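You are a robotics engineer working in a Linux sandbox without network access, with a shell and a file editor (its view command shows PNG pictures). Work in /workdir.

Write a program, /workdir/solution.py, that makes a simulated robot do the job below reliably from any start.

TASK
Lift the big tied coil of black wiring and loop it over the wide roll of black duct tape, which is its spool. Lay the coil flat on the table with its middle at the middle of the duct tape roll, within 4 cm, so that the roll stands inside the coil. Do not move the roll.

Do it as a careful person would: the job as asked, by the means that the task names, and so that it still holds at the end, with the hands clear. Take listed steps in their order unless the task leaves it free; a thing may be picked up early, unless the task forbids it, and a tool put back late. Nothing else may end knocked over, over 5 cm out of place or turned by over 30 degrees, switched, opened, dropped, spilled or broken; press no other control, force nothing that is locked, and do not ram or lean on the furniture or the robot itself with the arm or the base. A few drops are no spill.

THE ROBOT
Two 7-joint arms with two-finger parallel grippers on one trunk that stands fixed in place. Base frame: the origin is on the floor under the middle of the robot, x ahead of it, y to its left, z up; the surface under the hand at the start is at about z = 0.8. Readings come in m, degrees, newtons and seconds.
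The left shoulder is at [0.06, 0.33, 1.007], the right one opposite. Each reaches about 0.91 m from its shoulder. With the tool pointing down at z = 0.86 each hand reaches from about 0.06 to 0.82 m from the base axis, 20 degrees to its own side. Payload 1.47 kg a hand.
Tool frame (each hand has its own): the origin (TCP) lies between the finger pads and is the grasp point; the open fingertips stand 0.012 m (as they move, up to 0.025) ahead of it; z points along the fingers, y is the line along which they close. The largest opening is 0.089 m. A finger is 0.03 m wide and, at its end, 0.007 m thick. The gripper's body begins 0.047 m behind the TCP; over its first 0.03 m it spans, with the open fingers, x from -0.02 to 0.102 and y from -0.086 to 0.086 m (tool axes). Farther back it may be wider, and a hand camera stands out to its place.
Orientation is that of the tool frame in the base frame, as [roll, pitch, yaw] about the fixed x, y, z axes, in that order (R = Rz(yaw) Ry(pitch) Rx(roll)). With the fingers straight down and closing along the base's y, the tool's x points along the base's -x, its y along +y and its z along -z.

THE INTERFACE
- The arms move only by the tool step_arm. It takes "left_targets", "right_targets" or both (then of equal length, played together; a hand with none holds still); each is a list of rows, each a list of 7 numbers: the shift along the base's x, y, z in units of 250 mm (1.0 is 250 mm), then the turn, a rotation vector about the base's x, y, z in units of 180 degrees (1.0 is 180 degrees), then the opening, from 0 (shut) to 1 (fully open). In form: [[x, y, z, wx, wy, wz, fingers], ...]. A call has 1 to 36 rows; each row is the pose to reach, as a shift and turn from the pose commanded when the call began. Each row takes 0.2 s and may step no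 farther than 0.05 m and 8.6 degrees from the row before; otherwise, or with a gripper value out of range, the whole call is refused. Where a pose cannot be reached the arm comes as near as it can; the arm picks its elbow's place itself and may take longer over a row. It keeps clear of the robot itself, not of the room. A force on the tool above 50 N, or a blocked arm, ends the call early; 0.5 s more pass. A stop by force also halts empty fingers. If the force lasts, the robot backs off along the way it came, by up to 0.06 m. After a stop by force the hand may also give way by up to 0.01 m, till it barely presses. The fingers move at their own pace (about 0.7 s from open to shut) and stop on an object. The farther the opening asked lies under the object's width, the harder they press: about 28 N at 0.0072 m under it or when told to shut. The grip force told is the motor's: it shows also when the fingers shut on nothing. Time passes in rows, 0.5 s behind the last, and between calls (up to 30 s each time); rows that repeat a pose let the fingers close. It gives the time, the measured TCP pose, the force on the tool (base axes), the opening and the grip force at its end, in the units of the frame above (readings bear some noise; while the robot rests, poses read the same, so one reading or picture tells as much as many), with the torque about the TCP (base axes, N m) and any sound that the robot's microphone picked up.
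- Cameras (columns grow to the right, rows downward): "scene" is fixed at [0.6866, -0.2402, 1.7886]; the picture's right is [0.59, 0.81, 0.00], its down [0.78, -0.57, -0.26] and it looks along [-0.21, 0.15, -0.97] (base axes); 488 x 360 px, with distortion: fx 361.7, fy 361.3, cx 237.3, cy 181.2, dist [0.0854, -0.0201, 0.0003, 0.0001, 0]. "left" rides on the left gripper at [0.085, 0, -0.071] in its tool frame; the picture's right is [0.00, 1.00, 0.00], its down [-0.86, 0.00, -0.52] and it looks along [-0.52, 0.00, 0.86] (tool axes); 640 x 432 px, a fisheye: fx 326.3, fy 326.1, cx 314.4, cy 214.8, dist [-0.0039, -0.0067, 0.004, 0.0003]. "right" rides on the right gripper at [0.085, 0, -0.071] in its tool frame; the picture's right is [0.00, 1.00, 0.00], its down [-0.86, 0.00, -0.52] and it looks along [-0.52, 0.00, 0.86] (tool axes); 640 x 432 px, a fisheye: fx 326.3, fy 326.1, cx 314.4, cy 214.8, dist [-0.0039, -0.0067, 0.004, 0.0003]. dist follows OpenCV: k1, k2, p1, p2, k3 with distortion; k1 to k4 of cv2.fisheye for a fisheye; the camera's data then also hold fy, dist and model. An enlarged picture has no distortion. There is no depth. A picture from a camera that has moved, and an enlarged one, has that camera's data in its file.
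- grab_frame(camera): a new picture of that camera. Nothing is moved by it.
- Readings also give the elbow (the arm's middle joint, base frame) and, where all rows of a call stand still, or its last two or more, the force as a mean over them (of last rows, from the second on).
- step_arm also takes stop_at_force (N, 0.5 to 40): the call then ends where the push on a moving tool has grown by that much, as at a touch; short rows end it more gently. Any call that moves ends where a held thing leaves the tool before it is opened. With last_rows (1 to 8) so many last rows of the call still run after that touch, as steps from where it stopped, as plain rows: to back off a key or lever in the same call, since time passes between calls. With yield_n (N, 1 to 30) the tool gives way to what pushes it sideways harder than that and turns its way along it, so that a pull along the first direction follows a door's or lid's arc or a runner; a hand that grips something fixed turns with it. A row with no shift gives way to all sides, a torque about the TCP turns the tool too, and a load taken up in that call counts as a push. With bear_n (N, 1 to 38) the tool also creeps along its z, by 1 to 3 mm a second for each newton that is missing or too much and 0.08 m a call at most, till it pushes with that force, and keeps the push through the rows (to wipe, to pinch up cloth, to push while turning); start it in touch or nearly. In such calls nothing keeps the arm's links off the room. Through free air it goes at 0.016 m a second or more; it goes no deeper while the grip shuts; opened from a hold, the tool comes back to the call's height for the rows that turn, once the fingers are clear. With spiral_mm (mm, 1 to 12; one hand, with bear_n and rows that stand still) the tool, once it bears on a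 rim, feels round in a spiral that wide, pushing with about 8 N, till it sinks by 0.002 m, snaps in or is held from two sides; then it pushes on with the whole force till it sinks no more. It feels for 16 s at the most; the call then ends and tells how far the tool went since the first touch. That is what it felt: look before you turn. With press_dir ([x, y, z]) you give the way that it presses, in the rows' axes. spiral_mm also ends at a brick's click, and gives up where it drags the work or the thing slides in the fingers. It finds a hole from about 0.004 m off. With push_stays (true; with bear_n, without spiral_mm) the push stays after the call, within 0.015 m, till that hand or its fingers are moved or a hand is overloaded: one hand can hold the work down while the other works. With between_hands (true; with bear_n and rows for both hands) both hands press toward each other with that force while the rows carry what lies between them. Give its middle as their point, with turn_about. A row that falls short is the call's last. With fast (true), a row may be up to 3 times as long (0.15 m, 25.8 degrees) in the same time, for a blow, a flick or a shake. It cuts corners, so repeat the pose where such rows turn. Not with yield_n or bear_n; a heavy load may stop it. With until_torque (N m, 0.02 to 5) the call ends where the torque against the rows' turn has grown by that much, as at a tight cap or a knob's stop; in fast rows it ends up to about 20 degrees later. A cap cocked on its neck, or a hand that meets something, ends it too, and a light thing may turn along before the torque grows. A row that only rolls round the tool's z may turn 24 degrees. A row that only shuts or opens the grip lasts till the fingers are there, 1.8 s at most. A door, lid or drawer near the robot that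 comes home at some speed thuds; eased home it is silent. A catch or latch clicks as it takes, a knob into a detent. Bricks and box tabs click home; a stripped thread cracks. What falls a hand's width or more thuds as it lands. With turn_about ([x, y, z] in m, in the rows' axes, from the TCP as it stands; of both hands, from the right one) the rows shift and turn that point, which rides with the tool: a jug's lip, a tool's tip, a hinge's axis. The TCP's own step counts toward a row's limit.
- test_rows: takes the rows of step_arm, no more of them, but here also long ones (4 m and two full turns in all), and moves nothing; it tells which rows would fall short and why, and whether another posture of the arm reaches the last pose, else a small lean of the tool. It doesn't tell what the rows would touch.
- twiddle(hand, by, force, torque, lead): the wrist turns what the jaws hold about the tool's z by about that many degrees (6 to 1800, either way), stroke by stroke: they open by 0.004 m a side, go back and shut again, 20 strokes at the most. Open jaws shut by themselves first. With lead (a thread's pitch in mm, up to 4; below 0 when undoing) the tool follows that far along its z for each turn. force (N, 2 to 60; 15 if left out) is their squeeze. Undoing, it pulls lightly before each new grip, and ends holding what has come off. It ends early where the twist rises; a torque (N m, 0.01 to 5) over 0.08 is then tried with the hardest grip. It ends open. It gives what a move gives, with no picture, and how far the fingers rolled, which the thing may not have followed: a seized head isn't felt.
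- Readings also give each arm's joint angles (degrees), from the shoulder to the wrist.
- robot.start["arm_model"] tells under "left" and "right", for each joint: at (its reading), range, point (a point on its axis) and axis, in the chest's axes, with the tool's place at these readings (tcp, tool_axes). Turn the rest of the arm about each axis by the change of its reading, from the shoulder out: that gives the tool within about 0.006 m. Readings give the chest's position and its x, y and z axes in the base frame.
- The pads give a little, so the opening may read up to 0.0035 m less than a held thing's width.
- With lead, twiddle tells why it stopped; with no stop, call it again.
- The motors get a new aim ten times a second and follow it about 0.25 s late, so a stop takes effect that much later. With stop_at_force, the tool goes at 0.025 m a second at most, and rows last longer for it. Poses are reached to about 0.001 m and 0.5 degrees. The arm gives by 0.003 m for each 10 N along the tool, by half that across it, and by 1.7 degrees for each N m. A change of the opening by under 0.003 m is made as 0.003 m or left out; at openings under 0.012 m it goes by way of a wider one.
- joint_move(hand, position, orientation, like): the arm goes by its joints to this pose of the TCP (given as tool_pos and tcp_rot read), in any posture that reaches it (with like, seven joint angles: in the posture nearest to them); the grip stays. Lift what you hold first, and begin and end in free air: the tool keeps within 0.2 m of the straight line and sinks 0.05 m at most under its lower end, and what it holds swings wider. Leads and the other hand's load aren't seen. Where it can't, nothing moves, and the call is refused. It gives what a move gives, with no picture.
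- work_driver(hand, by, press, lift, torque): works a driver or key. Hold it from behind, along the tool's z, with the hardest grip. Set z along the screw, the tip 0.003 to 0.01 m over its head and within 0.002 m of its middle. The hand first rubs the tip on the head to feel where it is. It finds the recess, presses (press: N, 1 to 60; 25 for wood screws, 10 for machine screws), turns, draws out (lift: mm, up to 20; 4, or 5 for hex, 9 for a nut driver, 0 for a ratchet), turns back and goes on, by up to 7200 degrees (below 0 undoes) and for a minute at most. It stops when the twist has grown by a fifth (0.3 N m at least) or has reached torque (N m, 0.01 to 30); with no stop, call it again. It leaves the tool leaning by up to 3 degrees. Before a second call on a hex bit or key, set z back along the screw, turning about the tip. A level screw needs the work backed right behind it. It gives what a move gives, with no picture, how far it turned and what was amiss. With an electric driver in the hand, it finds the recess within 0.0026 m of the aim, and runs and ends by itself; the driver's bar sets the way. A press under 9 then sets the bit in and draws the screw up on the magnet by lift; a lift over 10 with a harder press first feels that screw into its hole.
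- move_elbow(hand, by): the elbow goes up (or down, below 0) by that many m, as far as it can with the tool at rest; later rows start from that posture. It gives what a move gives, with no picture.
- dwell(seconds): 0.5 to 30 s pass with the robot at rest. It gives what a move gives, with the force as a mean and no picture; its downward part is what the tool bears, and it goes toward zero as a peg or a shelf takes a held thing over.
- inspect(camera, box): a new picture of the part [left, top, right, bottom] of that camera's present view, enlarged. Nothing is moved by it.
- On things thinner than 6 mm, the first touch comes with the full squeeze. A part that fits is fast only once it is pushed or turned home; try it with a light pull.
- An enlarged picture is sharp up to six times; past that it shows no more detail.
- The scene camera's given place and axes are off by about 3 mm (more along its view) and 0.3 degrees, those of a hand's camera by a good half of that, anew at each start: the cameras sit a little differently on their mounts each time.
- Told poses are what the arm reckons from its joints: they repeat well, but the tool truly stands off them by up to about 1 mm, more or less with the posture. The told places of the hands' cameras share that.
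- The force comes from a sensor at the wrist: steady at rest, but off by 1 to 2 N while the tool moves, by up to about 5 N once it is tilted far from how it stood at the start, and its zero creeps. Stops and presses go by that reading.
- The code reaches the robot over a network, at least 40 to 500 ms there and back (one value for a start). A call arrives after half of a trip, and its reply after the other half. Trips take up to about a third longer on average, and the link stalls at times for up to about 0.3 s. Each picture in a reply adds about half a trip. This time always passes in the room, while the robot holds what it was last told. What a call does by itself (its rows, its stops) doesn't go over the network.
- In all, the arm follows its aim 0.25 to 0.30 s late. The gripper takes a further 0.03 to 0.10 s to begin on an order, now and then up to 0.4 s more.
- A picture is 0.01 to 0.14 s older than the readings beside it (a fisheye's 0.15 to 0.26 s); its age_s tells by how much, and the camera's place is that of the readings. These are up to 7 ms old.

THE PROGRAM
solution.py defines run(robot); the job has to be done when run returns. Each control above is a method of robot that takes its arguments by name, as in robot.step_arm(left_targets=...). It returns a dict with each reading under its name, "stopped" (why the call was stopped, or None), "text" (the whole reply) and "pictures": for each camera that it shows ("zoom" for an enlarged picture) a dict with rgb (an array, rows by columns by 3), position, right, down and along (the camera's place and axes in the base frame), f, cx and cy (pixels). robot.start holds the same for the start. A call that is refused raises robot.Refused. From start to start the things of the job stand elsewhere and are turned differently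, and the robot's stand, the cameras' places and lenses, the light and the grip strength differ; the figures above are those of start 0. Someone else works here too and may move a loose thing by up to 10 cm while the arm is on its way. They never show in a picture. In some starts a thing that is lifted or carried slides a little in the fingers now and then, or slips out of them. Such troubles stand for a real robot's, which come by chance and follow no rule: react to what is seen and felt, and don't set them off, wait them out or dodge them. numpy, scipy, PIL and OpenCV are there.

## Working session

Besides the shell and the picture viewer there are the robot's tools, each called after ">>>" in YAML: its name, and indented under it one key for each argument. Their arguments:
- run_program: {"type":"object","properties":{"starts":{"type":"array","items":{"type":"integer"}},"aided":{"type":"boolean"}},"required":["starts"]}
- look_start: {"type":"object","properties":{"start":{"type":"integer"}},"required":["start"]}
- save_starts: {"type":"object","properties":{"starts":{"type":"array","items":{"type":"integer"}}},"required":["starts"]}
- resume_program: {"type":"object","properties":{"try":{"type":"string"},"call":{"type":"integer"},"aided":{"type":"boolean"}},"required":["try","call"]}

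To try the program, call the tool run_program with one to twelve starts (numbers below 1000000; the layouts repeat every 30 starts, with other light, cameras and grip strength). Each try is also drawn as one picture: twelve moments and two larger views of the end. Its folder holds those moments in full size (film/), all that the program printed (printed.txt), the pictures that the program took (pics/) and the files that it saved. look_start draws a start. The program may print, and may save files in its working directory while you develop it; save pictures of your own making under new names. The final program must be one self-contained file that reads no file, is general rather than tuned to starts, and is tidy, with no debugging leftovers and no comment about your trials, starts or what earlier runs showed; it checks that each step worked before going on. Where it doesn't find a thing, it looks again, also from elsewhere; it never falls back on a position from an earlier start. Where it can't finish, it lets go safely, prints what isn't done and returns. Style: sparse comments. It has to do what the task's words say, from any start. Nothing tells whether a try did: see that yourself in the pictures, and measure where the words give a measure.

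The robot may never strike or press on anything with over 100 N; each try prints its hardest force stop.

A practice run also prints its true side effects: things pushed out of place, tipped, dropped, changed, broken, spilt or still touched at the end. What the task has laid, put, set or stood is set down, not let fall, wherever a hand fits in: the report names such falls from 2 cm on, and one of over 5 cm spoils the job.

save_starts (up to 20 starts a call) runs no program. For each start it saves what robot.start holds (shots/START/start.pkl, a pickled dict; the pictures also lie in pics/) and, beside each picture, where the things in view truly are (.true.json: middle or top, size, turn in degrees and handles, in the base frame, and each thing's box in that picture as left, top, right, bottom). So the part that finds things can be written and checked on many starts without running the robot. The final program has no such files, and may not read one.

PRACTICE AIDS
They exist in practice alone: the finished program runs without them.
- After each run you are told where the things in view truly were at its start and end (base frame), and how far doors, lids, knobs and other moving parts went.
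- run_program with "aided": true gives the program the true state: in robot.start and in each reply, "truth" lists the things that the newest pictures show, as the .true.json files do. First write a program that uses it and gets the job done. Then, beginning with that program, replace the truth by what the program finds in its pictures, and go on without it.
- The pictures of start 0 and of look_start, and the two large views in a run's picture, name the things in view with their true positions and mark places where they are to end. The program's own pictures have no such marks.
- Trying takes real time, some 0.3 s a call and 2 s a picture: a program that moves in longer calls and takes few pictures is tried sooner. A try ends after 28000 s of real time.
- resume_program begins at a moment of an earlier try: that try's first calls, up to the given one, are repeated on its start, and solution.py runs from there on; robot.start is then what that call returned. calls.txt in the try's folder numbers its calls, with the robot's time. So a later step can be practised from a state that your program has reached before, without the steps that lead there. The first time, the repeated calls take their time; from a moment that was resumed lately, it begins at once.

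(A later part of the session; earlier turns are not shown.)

```bash
cd /workdir && md5sum solution.py main.py && ls && wc -l solution.py && ls -d */ | head -50
```

```text
8f6afdfb71735016ab025e122e88839a  solution.py
8f6afdfb71735016ab025e122e88839a  main.py
base_probe.py
base_probe2.py
calib.py
calib2.py
calib3.py
data.py
dbg.py
geo.py
harness.py
harness2.py
layouts.py
m_60198.png
main.py
main_v1.py
main_v2.py
main_v3.py
main_v4.py
main_v5.py
main_v6.py
mont.py
o1.txt
o2.txt
o3.txt
offline.py
p1.py
pics
probe.py
probe_common.py
runs
scen.py
shots
solution.py
start0
tab.py
tcp.py
725 solution.py
pics/
runs/
shots/
start0/
```

```bash
cd /workdir && cat solution.py
```

```text
"""Loop the tied wiring coil over the duct tape roll, carrying it level in both hands."""
from typing import NamedTuple

import cv2
import numpy as np
from scipy.interpolate import CubicSpline
from scipy.ndimage import gaussian_filter1d, uniform_filter1d
from scipy.spatial.transform import Rotation

HANDS = ("left", "right")
SIDE = {"left": 1, "right": -1}
UP = np.array([0.0, 0.0, 1.0])
LEVEL = np.array([1.0, 1.0, 0.0])
TABLE = 0.8

ROLL_RADIUS, ROLL_HEIGHT, CORE_RADIUS = 0.0575, 0.048, 0.0411

# The coil's shape in its own frame: the origin is under the ring's middle, bearings are in degrees.
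RING_RADIUS = CubicSpline(
    np.arange(0, 361, 15),
    np.array([131, 128, 128, 131, 137, 143, 147.5, 150, 149.4, 145, 138.7, 132, 126.2, 121.8,
              120.6, 124, 129.4, 136.1, 142.5, 142.6, 140.2, 139.2, 138, 135, 131]) / 1000,
    bc_type="periodic")
RING_WIDTH = ([105, 135, 200, 237, 275, 320], [0.023, 0.026, 0.026, 0.023, 0.034, 0.023])
TAILS = np.array([[112, 70, 70, 56, 67, 58, 40, -3, -37, -37, 10, -8, 10, 66, 120, 142],
                  [-55, -38, -60, -60, 20, 66, 78, 78, 95, 119, 118, 170, 186, 152, 78, 0],
                  [0] * 16]).T / 1000
ALL_BEARINGS = np.arange(0.0, 360, 10)
BARE_BEARINGS = np.r_[112:232:4, 244:324:4].astype(float)
TIE_BEARINGS, TIE_HEIGHT = np.array([102.4, 236.9, 331.3]), 0.0172
GRIP_BEARINGS = (123.0, 316.0)           # tight beside two ties, with the weight between them
SLIDE_BEARINGS = np.r_[123:219:12, 250:317:11].astype(float)
MIDDLE = np.array([0.024, 0.013, 0.0])   # of the whole outline, plugs and tie ends included
SEAT = np.array([-0.005, 0.009, 0.0])    # as near to the middle as the plugs let the roll stand
ENTRY = np.array([-0.022, -0.002, 0.0])  # where the opening is widest

# How far a fit may be expected to shift (m) and turn (rad) the coil.
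FREE = (0.03, 0.03, 0.03, 0.2, 0.2, 0.2)
FLAT = (0.03, 0.03, 1e-5, 1e-5, 1e-5, 0.2)
HELD = (0.003, 0.003, 0.004, 0.04, 0.04, 0.02)

CELL = 0.004
AREA = np.stack(np.meshgrid(np.arange(0.0, 1.2, CELL), np.arange(-0.7, 0.7, CELL), [0.0],
                            indexing="ij"), -1)[:, :, 0]

FULL_OPENING, OPENING = 0.089, 0.048
FINGERTIP, FINGER_HALF_WIDTH, KNUCKLE = 0.0245, 0.015, 0.04
WRIST_BEHIND, WRIST_ASIDE, ARM_LENGTH = 0.247, 0.076, 0.638
MOST_LEAN = 43
HOVER = 0.07
CLEAR = TABLE + 0.17
ASIDE = (0.38, 0.46, 50)
LOOKOUTS = ((0.55, 0.24, 70), (0.42, 0.26, 50), ASIDE, (0.66, 0.24, 50))
ATTEMPTS = 20


class Setback(Exception):
    """A step failed; the coil is set down and taken up anew."""


class GiveUp(Exception):
    """The job cannot be finished."""


class Pose(NamedTuple):
    pos: np.ndarray
    rot: Rotation

    def at(self, points):
        return self.rot.apply(points) + self.pos

    def shifted(self, by):
        return Pose(self.pos + by, self.rot)

    def carried(self, old, new):
        """This pose after riding along with a frame that goes from old to new."""
        turn = new.rot * old.rot.inv()
        return Pose(new.pos + turn.apply(self.pos - old.pos), turn * self.rot)

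    @property
    def heading(self):
        return bearing(self.rot.apply([1.0, 0.0, 0.0]))

    @property
    def tilt(self):
        return np.degrees(np.arccos(np.clip(self.rot.apply(UP)[2], -1, 1)))


class Fit(NamedTuple):
    coil: Pose
    roll: np.ndarray
    coil_share: float  # of its outline that some view confirms
    roll_share: float
    support: int       # marks confirmed, over all views


def norm(v):
    return np.linalg.norm(v, axis=-1)


def unit(v):
    return v / norm(v)[..., None]


def bearing(v):
    return np.degrees(np.arctan2(v[1], v[0]))


def wrap(degrees):
    return (degrees + 180) % 360 - 180


def about(axis, degrees):
    return Rotation.from_euler(axis, degrees, degrees=True)


def outward(bearings):
    a = np.radians(bearings)
    return np.stack([np.cos(a), np.sin(a), np.zeros_like(a)], -1)


def ring_point(bearings):
    return outward(bearings) * RING_RADIUS(bearings)[..., None]


def ring_tangent(bearings):
    return unit(ring_point(bearings + 4) - ring_point(bearings - 4))


def outline():
    return np.r_[ring_point(ALL_BEARINGS), TAILS]


def laid_flat(coil):
    return Pose(coil.pos * LEVEL + TABLE * UP, about("z", coil.heading))


def lies_flat(coil):
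    return coil.tilt < 1


def lifting_places(coil):
    return dict(zip(HANDS, sorted(GRIP_BEARINGS, key=lambda where: -coil.at(ring_point(where))[1])))


def lowest_point(coil):
    return coil.at(ring_point(ALL_BEARINGS))[:, 2].min()


# ---------------------------------------------------------------- seeing

class View:
    """A picture that is read at points of the base frame, with the table's colour as white."""

    def __init__(self, picture):
        self.picture = picture
        self.place = np.asarray(picture["position"], float)
        self.axes = np.array([picture[k] for k in ("right", "down", "along")], float)
        self.fisheye = picture.get("model") == "fisheye"
        self.mount_error = np.array([4, 4, 6, 5, 5, 5]) / (2000 if self.fisheye else 1000)
        self.rgb = np.asarray(picture["rgb"], np.float32)
        pixels = self.rgb[::4, ::4].reshape(-1, 3)
        ranked = pixels[np.argsort(pixels.min(1))]
        self.rgb = self.rgb / (ranked[len(ranked) // 2:len(ranked) * 3 // 4].mean(0) + 1)

    def project(self, points):
        pic = self.picture
        x, y, z = np.moveaxis((points - self.place) @ self.axes.T, -1, 0)
        k = np.zeros(5) if pic.get("dist") is None else pic["dist"]
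        aside = np.hypot(x, y) + 1e-9
        angle = np.arctan2(aside, z)
        if self.fisheye:
            radius = angle * np.polyval([k[3], k[2], k[1], k[0], 1], angle ** 2)
        else:
            radius = np.tan(np.minimum(angle, 1.0))
            radius = radius * np.polyval([k[4], k[1], k[0], 1], radius ** 2)
        u = pic["cx"] + pic["f"] * radius * x / aside
        v = pic["cy"] + pic.get("fy", pic["f"]) * radius * y / aside
        height, width = self.rgb.shape[:2]
        return u, v, (angle < 1.0) & (u >= 0) & (u <= width - 1) & (v >= 0) & (v <= height - 1)

    def colours(self, points):
        u, v, shown = self.project(points)
        return cv2.remap(self.rgb, u.astype("f4"), v.astype("f4"), cv2.INTER_LINEAR), shown


def darkness_map(views, height):
    total = np.zeros(AREA.shape[:2], np.float32)
    for view in views:
        rgb, shown = view.colours(AREA + height * UP)
        total += shown * np.clip((0.7 - rgb.max(-1)) / 0.35, 0, 1)
    return total


def best_matches(dark, shapes, count):
    """Places, and the index of the shape, where a dark shape with a light margin fits best."""
    scores = []
    for shape in shapes:
        margin = cv2.dilate(shape, cv2.getStructuringElement(cv2.MORPH_ELLIPSE, (11, 11))) - shape
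        kernel = shape / shape.sum() - margin / margin.sum()
        scores.append(cv2.filter2D(dark, -1, kernel, borderType=cv2.BORDER_CONSTANT))
    score, which = np.max(scores, 0), np.argmax(scores, 0)
    for _ in range(count):
        cell = np.unravel_index(score.argmax(), score.shape)
        yield AREA[cell], which[cell]
        score[norm(AREA - AREA[cell]) < 0.02] = -np.inf


def coil_shape(heading):
    def cells(points):
        return [np.round(about("z", heading).apply(points)[:, 1::-1] / CELL + 55).astype("i4")]

    shape = np.zeros((111, 111), np.uint8)
    cv2.polylines(shape, cells(ring_point(ALL_BEARINGS)), True, 1, 5)
    cv2.fillPoly(shape, cells(TAILS), 1)
    return shape.astype("f4")


def roll_shape():
    radius = np.hypot(*np.mgrid[-22:23, -22:23]) * CELL
    return ((radius > CORE_RADIUS) & (radius < ROLL_RADIUS)).astype("f4")


def bundle_marks(view, coil, search):
    """Points on the bare bundle, the way across it in this view, and how far off it is seen."""
    step = 0.0005
    points = coil.at(ring_point(BARE_BEARINGS))
    along = coil.rot.apply(ring_tangent(BARE_BEARINGS))
    up = coil.rot.apply(UP)
    across = unit(np.cross(along, points - view.place))

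    # The bundle is a mound of strands: its outline is made by the outer and the top ones.
    strand = 0.0035
    foot = np.interp(BARE_BEARINGS, *RING_WIDTH) / 2 - strand
    out, high = np.sum(across * np.cross(along, up), 1), across @ up
    corners = np.array([s * half * out + z * high
                        for s in (-1, 1) for half, z in ((foot, 0.0035), (0.004, 0.014))])
    width = np.ptp(corners, axis=0) + 2 * strand
    points = points + across * ((corners.max(0) + corners.min(0)) / 2)[:, None]

    offsets = np.arange(-search - 0.028, search + 0.028, step)
    rgb, shown = view.colours(points[:, None] + across[:, None] * offsets[:, None])
    greys = np.where(shown, rgb.mean(-1), 0)
    centres = np.flatnonzero(np.abs(offsets) < search)
    misses = np.full(len(points), np.nan)
    for i, grey in enumerate(greys):
        half = int(width[i] / 2 / step)
        flank = half + 12
        inside, beside = uniform_filter1d(grey, 2 * half - 10), uniform_filter1d(grey, 7)
        light = np.minimum(beside[centres - flank], beside[centres + flank])
        c = centres[np.argmax(light - inside[centres])]
        span = slice(c - flank, c + flank + 1)
        sides = beside[[c - flank, c + flank]]
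        if sides.min() < max(0.4, 1.7 * inside[c]) or not shown[i, span].all():
            continue
        dark = offsets[span][grey[span] < 0.6 * inside[c] + 0.4 * np.linspace(*sides, 2 * flank + 1)]
        if len(dark) and abs(dark[-1] - dark[0] - width[i]) < 0.006:
            misses[i] = (dark[0] + dark[-1]) / 2
    return points, across, misses


def tie_marks(view, coil, search):
    """The same for the white ties, which show how the coil is turned."""
    bearings = np.repeat(TIE_BEARINGS, 5)
    lanes = np.tile(np.linspace(-0.004, 0.004, 5), len(TIE_BEARINGS))
    band = np.cross(ring_tangent(bearings), UP)
    points = coil.at(ring_point(bearings) + band * lanes[:, None] + TIE_HEIGHT * UP)
    along = coil.rot.apply(ring_tangent(bearings))
    across = unit(np.cross(coil.rot.apply(band), points - view.place))
    offsets = np.arange(-search - 0.008, search + 0.008, 0.0005)
    rgb, shown = view.colours(points[:, None] + along[:, None] * offsets[:, None])
    white = gaussian_filter1d(rgb.min(-1), 3, axis=1)
    beside = np.maximum(white[:, :-32], white[:, 32:])
    i, peak = np.arange(len(points)), (white[:, 16:-16] - beside).argmax(1)
    good = shown.all(1) & (beside[i, peak] < 0.45) & (white[i, peak + 16] > beside[i, peak] + 0.15)
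    return points, across, np.where(good, offsets[peak + 16] * np.sum(across * along, 1), np.nan)


def core_marks(view, roll, search):
    """The same for the edge between the roll's tan core and its black tape."""
    radial = outward(ALL_BEARINGS)
    points = roll + ROLL_HEIGHT * UP + CORE_RADIUS * radial
    across = unit(np.cross(np.cross(UP, radial), view.place - points))
    offsets = np.arange(-search - 0.006, search + 0.006, 0.00025)
    rgb, shown = view.colours(points[:, None] + radial[:, None] * offsets[:, None])
    tan = uniform_filter1d(rgb[..., 0] - rgb[..., 2], 8, axis=1)
    slope = gaussian_filter1d(2 * rgb[..., 0] - rgb[..., 2], 3, axis=1, order=1)
    i, edge = np.arange(len(points)), slope[:, 24:-24].argmin(1) + 24
    inner, outer = (i, edge - 6), (i, edge + 20)
    good = (shown[inner] & shown[outer] & (tan[inner] > np.maximum(tan[outer], 0) + 0.06)
            & (rgb[outer].max(-1) < 0.6) & (rgb[inner][:, 1] > 0.55 * rgb[inner][:, 0]))
    return points, across, np.where(good, offsets[edge] * np.sum(across * radial, 1), np.nan)


def fit(views, coil, roll, searches=(0.024, 0.024, 0.016, 0.01, 0.006), freedom=FREE):
    """Refine the coil's pose and the roll's place (either may be None) with the cameras' errors."""
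    spread = np.concatenate([freedom, [0.03] * 2] + [view.mount_error for view in views])
    so_far = np.zeros(len(spread))
    for search in searches:
        finders = (coil, bundle_marks), (roll, core_marks), (coil, tie_marks)
        rows, misses, marks = [], [], []
        for n, view in enumerate(views):
            for kind, (thing, finder) in enumerate(finders):
                if thing is None:
                    continue
                points, across, miss = finder(view, thing, search + 2 * view.mount_error[0])
                row = np.zeros((len(points), len(spread)))
                if thing is coil:
                    row[:, :3], row[:, 3:6] = across, np.cross(points - coil.pos, across)
                else:
                    row[:, 6:8] = across[:, :2]
                row[:, 8 + 6 * n:11 + 6 * n] = across @ view.axes.T
                row[:, 11 + 6 * n:14 + 6 * n] = np.cross(points - view.place, across)
                found = np.flatnonzero(np.isfinite(miss))
                rows.append(row[found])
                misses.append(miss[found])
                marks.append(np.c_[np.full(len(found), kind), found])
        rows, misses, marks = map(np.concatenate, (rows, misses, marks))
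        left_over = np.zeros(len(misses))
        for scale in np.geomspace(search / 2, search / 5, 8):
            weighted = rows.T / (1 + (left_over / scale) ** 2) ** 2 / (search / 4) ** 2
            change = np.linalg.solve(weighted @ rows + np.diag(spread ** -2.0),
                                     weighted @ misses - so_far / spread ** 2)
            left_over = misses - rows @ change
        so_far[:8] += change[:8]
        if coil is not None:
            coil = Pose(coil.pos + change[:3], Rotation.from_rotvec(change[3:6]) * coil.rot)
        if roll is not None:
            roll = roll + [*change[6:8], 0]
    confirmed = marks[np.abs(left_over) < 0.0015]
    kinds = np.unique(confirmed, axis=0)[:, 0]
    return Fit(coil, roll, sum(kinds == 0) / len(BARE_BEARINGS), sum(kinds == 1) / len(ALL_BEARINGS),
               len(confirmed))


def find_coil(views, guess):
    """The coil at rest: flat on the table, or propped up on something."""
    headings = np.arange(0, 360, 6)
    shapes = [coil_shape(heading) for heading in headings]
    starts = [] if guess is None else [guess]
    for height in (TABLE, TABLE + 0.03):
        for place, k in best_matches(darkness_map(views, height + 0.008), shapes, 2):
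            starts.append(Pose(place + height * UP, about("z", headings[k])))
    free = [fit(views, start, None) for start in starts]
    flat = [fit(views, laid_flat(start), None, freedom=FLAT) for start in starts]
    propped = [f for f in free if 5 < f.coil.tilt < 35 and abs(lowest_point(f.coil) - TABLE) < 0.015]
    best = max(flat + propped, key=lambda f: f.support * (1.1 if lies_flat(f.coil) else 1))
    return best.coil if best.coil_share >= 0.45 else None


def find_roll(views, guess):
    dark = darkness_map(views, TABLE + ROLL_HEIGHT)
    starts = [] if guess is None else [guess]
    starts += [place + TABLE * UP for place, _ in best_matches(dark, [roll_shape()], 12)]
    fits = [fit(views, None, start, (0.012, 0.008, 0.004)) for start in starts]
    best = max(fits, key=lambda f: f.support)
    return best.roll if best.roll_share >= 0.55 else None
< truncated lines 358-413 >
...t(x, y) - WRIST_ASIDE) < ARM_LENGTH

    def play(self, paths, **options):
        """Take the hands along equally long lists of poses; gives why they stopped, or None."""
        targets = {}
        for hand, path in paths.items():
            start = self.aim[hand]
            targets[hand + "_targets"] = [
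                np.r_[(pose.pos - start.pos) / 0.25, (pose.rot * start.rot.inv()).as_rotvec() / np.pi,
                      self.opening[hand] / FULL_OPENING].tolist() for pose in path]
        self.now = self.robot.step_arm(**targets, **options)
        # Where one hand falls short, the call ends for both.
        stopped = self.now["stopped"] or ("out of reach" if self.fell_short() else None)
        for hand, path in paths.items():
            self.aim[hand] = self.measured(hand) if stopped else path[-1]
        return stopped

    def wrist_turn(self, hand, goal):
        """The turn about the vertical to goal, the way round that the last joint's range allows."""
        start, shoulder = self.aim[hand], self.shoulder[hand]
        joint = SIDE[hand] * self.now[hand + "_joint angles"][6]
        arm_now, arm_then = bearing(start.pos - shoulder), bearing(goal.pos - shoulder)
        rough = arm_then + wrap(goal.heading - arm_then) - arm_now - joint
        return rough + wrap(goal.heading - start.heading - rough)

    def go(self, goals, step=0.04, **options):
        """Take the hands straight to their goals, in step; gives why they stopped, or None."""
        for _ in range(4):
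            legs, count = {}, 1
            for hand, goal in goals.items():
                start, turn = self.aim[hand], self.wrist_turn(hand, goal)
                shift = goal.pos - start.pos
                tip = (about("z", -turn) * goal.rot * start.rot.inv()).as_rotvec()
                legs[hand] = start, shift, turn, tip
                count = max(count, norm(shift) / step, np.hypot(turn, np.degrees(norm(tip))) / 7.5)
            shares = np.linspace(0, 1, int(np.ceil(count)) + 1)[1:]
            # A call's rows must stay within half a turn of where it begins.
            most_rows = 22 if any(abs(turn) > 150 for _, _, turn, _ in legs.values()) else 36
            stopped = self.play({hand: [part_way(*leg, share) for share in shares[:most_rows]]
                                 for hand, leg in legs.items()}, **options)
            if stopped or len(shares) <= most_rows:
                break
        return stopped

    def shift(self, hands, by, **options):
        return self.go({hand: self.aim[hand].shifted(by) for hand in hands}, **options)

    def rise(self):
        """Take the hands straight up, but not to full stretch, where an elbow may swing round."""
        for _ in range(3):
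            goals = {}
            for hand, aim in self.aim.items():
                for by in np.arange(0.01, CLEAR - aim.pos[2], 0.005):
                    if self.tip_height(hand) + by < TABLE + HOVER or self.reaches(hand, aim.shifted(by * UP)):
                        goals[hand] = aim.shifted(by * UP)
            if not goals or not self.go(goals, step=0.02):
                return

    def raise_elbows(self):
        for hand in HANDS:
            self.now = self.robot.move_elbow(hand=hand, by=0.3)
            self.aim[hand] = self.measured(hand)

    def set_fingers(self, openings):
        if openings:
            self.opening.update(openings)
            self.play({hand: [self.aim[hand]] for hand in openings})


# ---------------------------------------------------------------- the job

class Job:
    def __init__(self, robot):
        self.robot = robot
        self.arms = Arms(robot)
        self.coil = self.roll = None
        self.roll_in_sight = False

    def pictures(self):
        return [View(self.robot.grab_frame(camera=camera)["pictures"][camera])
                for camera in ("scene", *HANDS)]

    def locate(self, views, held=False):
        """Update the coil, and the roll if it shows; tells whether the coil was found."""
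        coil = self.coil if held else find_coil(views, self.coil)
        if coil is None:
            return False
        freedom = HELD if held else FLAT if lies_flat(coil) else FREE
        seen = fit(views, coil, find_roll(views, self.roll), (0.01, 0.007, 0.005), freedom)
        self.coil, self.roll_in_sight = seen.coil, seen.roll is not None
        if self.roll_in_sight:
            self.roll = seen.roll
        return True

    def roll_is_known(self):
        """It is in sight, or the coil lies propped up over the place where it was last seen."""
        return self.roll_in_sight or (self.roll is not None and not lies_flat(self.coil)
                                      and self.off_roll(self.coil.at(outline())) < ROLL_RADIUS)

    def search(self, roll_too=True):
        """Look from here, then from other places, until the things are found."""
        for lookout in (None, *LOOKOUTS):
            if lookout:
                self.arms.rise()
                self.arms.go({hand: overhead(hand, *lookout) for hand in HANDS})
            self.robot.dwell(seconds=0.5)
            if self.locate(self.pictures()) and (self.roll_is_known() or not roll_too):
                return
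        raise GiveUp("the coil and the roll were not both found")

    def off_roll(self, points):
        """How near these points come to the roll's axis."""
        return np.min(norm((points - self.roll) * LEVEL))

    def grip_pose(self, hand, coil, where):
        """Fingertips astride the bundle at its underside, leaning no more than the reach needs.

        None where the place is out of reach or the roll leaves no room for a finger.
        """
        point = coil.at(ring_point(where) - 0.0015 * outward(where))
        point[2] = max(point[2], TABLE)
        along = coil.rot.apply(ring_tangent(where))
        if along @ ((point - self.arms.shoulder[hand]) * LEVEL) < 0:
            along = -along
        slope = np.degrees(np.arcsin(along[2]))
        for lean in np.arange(max(slope, -5), MOST_LEAN, 2.0):
            rot = hand_rotation(bearing(along), lean)
            low_corner = [-FINGER_HALF_WIDTH * min(1, (lean - slope) / 25), 0, FINGERTIP]
            pose = Pose(point - rot.apply(low_corner), rot)
            if self.arms.reaches(hand, pose) and self.arms.reaches(hand, pose.shifted(HOVER * UP)):
                room = self.off_roll(pose.at([[0, -KNUCKLE, 0], [0, KNUCKLE, 0]])) - ROLL_RADIUS
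                return pose if room > 0.012 or not lies_flat(coil) else None
        return None

    def plan_grips(self, coil, places):
        grips = {hand: self.grip_pose(hand, coil, where) for hand, where in places.items()}
        return grips if all(grips.values()) else None

    def approach(self, places):
        """Bring the open hands over these places, following the coil if it is moved meanwhile."""
        arms = self.arms
        for looks in range(6):
            grips = self.plan_grips(self.coil, places)
            if not grips:
                break
            hovers = {hand: grip.shifted(HOVER * UP) for hand, grip in grips.items()}
            if looks and all(norm(hovers[hand].pos - arms.aim[hand].pos) < 0.015 for hand in grips):
                return grips
            if any(abs(arms.wrist_turn(hand, grip)) > 45 for hand, grip in grips.items()):
                arms.go({hand: Pose(np.array([0.52, self.coil.pos[1] + SIDE[hand] * 0.27, TABLE + 0.22]),
                                    grip.rot) for hand, grip in grips.items()})
            arms.opening.update(dict.fromkeys(grips, OPENING))
            arms.go(hovers)
            self.search(roll_too=False)
        raise Setback("the hands did not get over the coil")

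    def grasp(self, places):
        arms = self.arms
        grips = self.approach(places)
        arms.go({hand: grip.shifted(0.055 * UP) for hand, grip in grips.items()})
        arms.zero_forces()
        if arms.go({hand: grip.shifted(0.005 * UP) for hand, grip in grips.items()}, stop_at_force=5):
            raise Setback("the fingers did not get down astride the bundle")
        # The bundle is widest at its foot, so the fingertips go right down to the table.
        for hand in grips:
            if arms.shift([hand], -0.012 * UP, step=0.002, stop_at_force=3):
                arms.shift([hand], 0.0015 * UP)
        arms.set_fingers(dict.fromkeys(grips, 0))
        self.check_hold(grips)

    def check_hold(self, hands):
        for hand in hands:
            if not 0.018 < self.arms.width(hand) < 0.04:
                raise Setback(f"the {hand} hand has no hold on the coil")

    def move_coil(self, goal, **options):
        """Move the held coil toward goal; tells whether it got there."""
        arms, before = self.arms, self.arms.aim["left"]
        stopped = arms.go({hand: arms.aim[hand].carried(self.coil, goal) for hand in HANDS}, **options)
        self.coil = self.coil.carried(before, arms.aim["left"])
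        self.check_hold(HANDS)
        if arms.fell_short():
            raise Setback("an arm could not follow")
        return not stopped

    def carry(self, goal):
        """Move it gently, halting to check the hold at every change of force."""
        for _ in range(5):
            if self.move_coil(goal, stop_at_force=3):
                return
        raise Setback("the coil met something on its way")

    def over_roll(self, point):
        """The coil's pose with this point of it over the roll's middle."""
        return self.coil.shifted((self.roll - self.coil.at(point)) * LEVEL)

    def lift(self, height):
        if not self.move_coil(laid_flat(self.coil).shifted(height * UP), step=0.012):
            raise Setback("the coil did not come up freely")
        self.locate(self.pictures(), held=True)

    def line_up(self):
        """Carry the coil's opening over the roll, peering round if the roll doesn't show there."""
        peeks = list(0.07 * outward(np.array([330.0, 90.0, 210.0])))
        point = ENTRY
        for _ in range(7):
            self.carry(self.over_roll(point))
            self.locate(self.pictures(), held=True)
            if self.roll_in_sight and self.off_roll(self.coil.at(ENTRY)) < 0.008:
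                return
            point = ENTRY if self.roll_in_sight or not peeks else ENTRY + peeks.pop()
        raise Setback("the coil could not be lined up with the roll")

    def loop_over(self):
        self.grasp(lifting_places(self.coil))
        self.lift(ROLL_HEIGHT + 0.02)
        if self.arms.load() < 4 or lowest_point(self.coil) < TABLE + ROLL_HEIGHT + 0.003:
            raise Setback("the coil does not hang clear of the roll")
        self.line_up()
        gap = min(lowest_point(self.coil), *map(self.arms.tip_height, HANDS)) - TABLE
        self.carry(self.over_roll(SEAT).shifted((0.006 - gap) * UP))

    def centre(self):
        self.grasp(lifting_places(self.coil))
        self.lift(0.01)
        self.carry(self.over_roll(SEAT))

    def plan_slide(self):
        """A short one-handed pull or push, about through the coil's middle, that lets both hands at it."""
        points = self.coil.at(outline())
        least_gap = min(self.off_roll(points), ROLL_RADIUS + 0.025)
        holds = [(hand, where) for hand in HANDS for where in SLIDE_BEARINGS
                 if self.grip_pose(hand, self.coil, where)]
        holds.sort(key=lambda hold: -SIDE[hold[0]] * self.coil.at(ring_point(hold[1]))[1])
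        for angles in ((0, 180), (25, -25, 155, -155)):
            ways = [(hand, where, self.coil.rot.apply(outward(where + angle)) * LEVEL)
                    for hand, where in holds for angle in angles]
            for length in np.arange(0.025, 0.2, 0.01):
                ways = [way for way in ways if self.off_roll(points + length * way[2]) > least_gap]
                for hand, where, direction in ways:
                    nearly = self.coil.shifted((length - 0.015) * direction)
                    if self.plan_grips(nearly, lifting_places(nearly)):
                        return hand, where, length * direction
        raise GiveUp("the hands cannot get at the coil")

    def slide(self):
        hand, where, by = self.plan_slide()
        self.arms.go({other: overhead(other, *ASIDE) for other in HANDS if other != hand})
        self.grasp({hand: where})
        self.arms.shift([hand], 0.004 * UP)
        if self.arms.shift([hand], by, stop_at_force=12):
            raise Setback("the coil did not slide freely")

    def let_go(self):
        """Lower what is held until it is borne from below, then open and lift the hands clear."""
        arms = self.arms
        for _ in range(4):
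            holding = [hand for hand in HANDS if arms.holds(hand)]
            if not holding:
                break
            gap = min(map(arms.tip_height, holding)) - TABLE
            stopped = arms.shift(holding, (0.0005 - gap) * UP, step=0.004, stop_at_force=8)
            if "left the tool" not in (stopped or ""):
                break
        caught = [hand for hand in HANDS if arms.opening[hand] == 0]
        for _ in range(4):
            arms.set_fingers({hand: min(arms.width(hand) + 0.012, FULL_OPENING) for hand in caught})
            caught = [hand for hand in caught if norm(arms.force(hand) * LEVEL) > 2]
        arms.rise()

    def is_looped(self):
        return lies_flat(self.coil) and self.off_roll(self.coil.pos) < 0.1

    def is_seated(self):
        return self.is_looped() and self.off_roll(self.coil.at(MIDDLE)) < 0.035

    def do(self):
        views = [View(picture) for picture in self.robot.start["pictures"].values()]
        if not (self.locate(views) and self.roll_in_sight):
            self.search()
        roll_at_first = self.roll
        for _ in range(ATTEMPTS):
            try:
                if not self.plan_grips(self.coil, lifting_places(self.coil)):
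                    self.slide()
                elif self.is_looped():
                    self.centre()
                else:
                    self.loop_over()
            except Setback as why:
                print(f"Setting the coil down: {why}.")
            cramped = self.arms.fell_short()
            self.let_go()
            if cramped:
                self.arms.raise_elbows()
            self.coil = laid_flat(self.coil)
            self.search()
            if self.is_seated():
                print("Done: the coil lies flat around the roll, their middles "
                      f"{100 * self.off_roll(self.coil.at(MIDDLE)):.1f} cm apart.")
                if self.off_roll(roll_at_first) > 0.01:
                    print(f"The roll stands {100 * self.off_roll(roll_at_first):.1f} cm from where it was.")
                return
        raise GiveUp("it did not get there in several attempts")


def run(robot):
    job = Job(robot)
    try:
        job.do()
    except (GiveUp, robot.Refused) as why:
        print(f"Not done: the coil is not laid around the roll, as {why}.")
        job.let_go()
```

```bash
cd /workdir && ls runs | tail -20 && ls runs/$(ls runs | tail -1) | head -30
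```

```text
028_start1262
029_start60198
030_start1
030_start18
030_start2
030_start20
030_start23
030_start7
031_start300018
031_start300050
031_start300084
031_start300097
031_start300143
031_start300164
031_start300197
031_start300232
031_start300265
031_start300296
031_start300327
031_start300359
calls.txt
film
film.png
pics
printed.txt
solution.py
```

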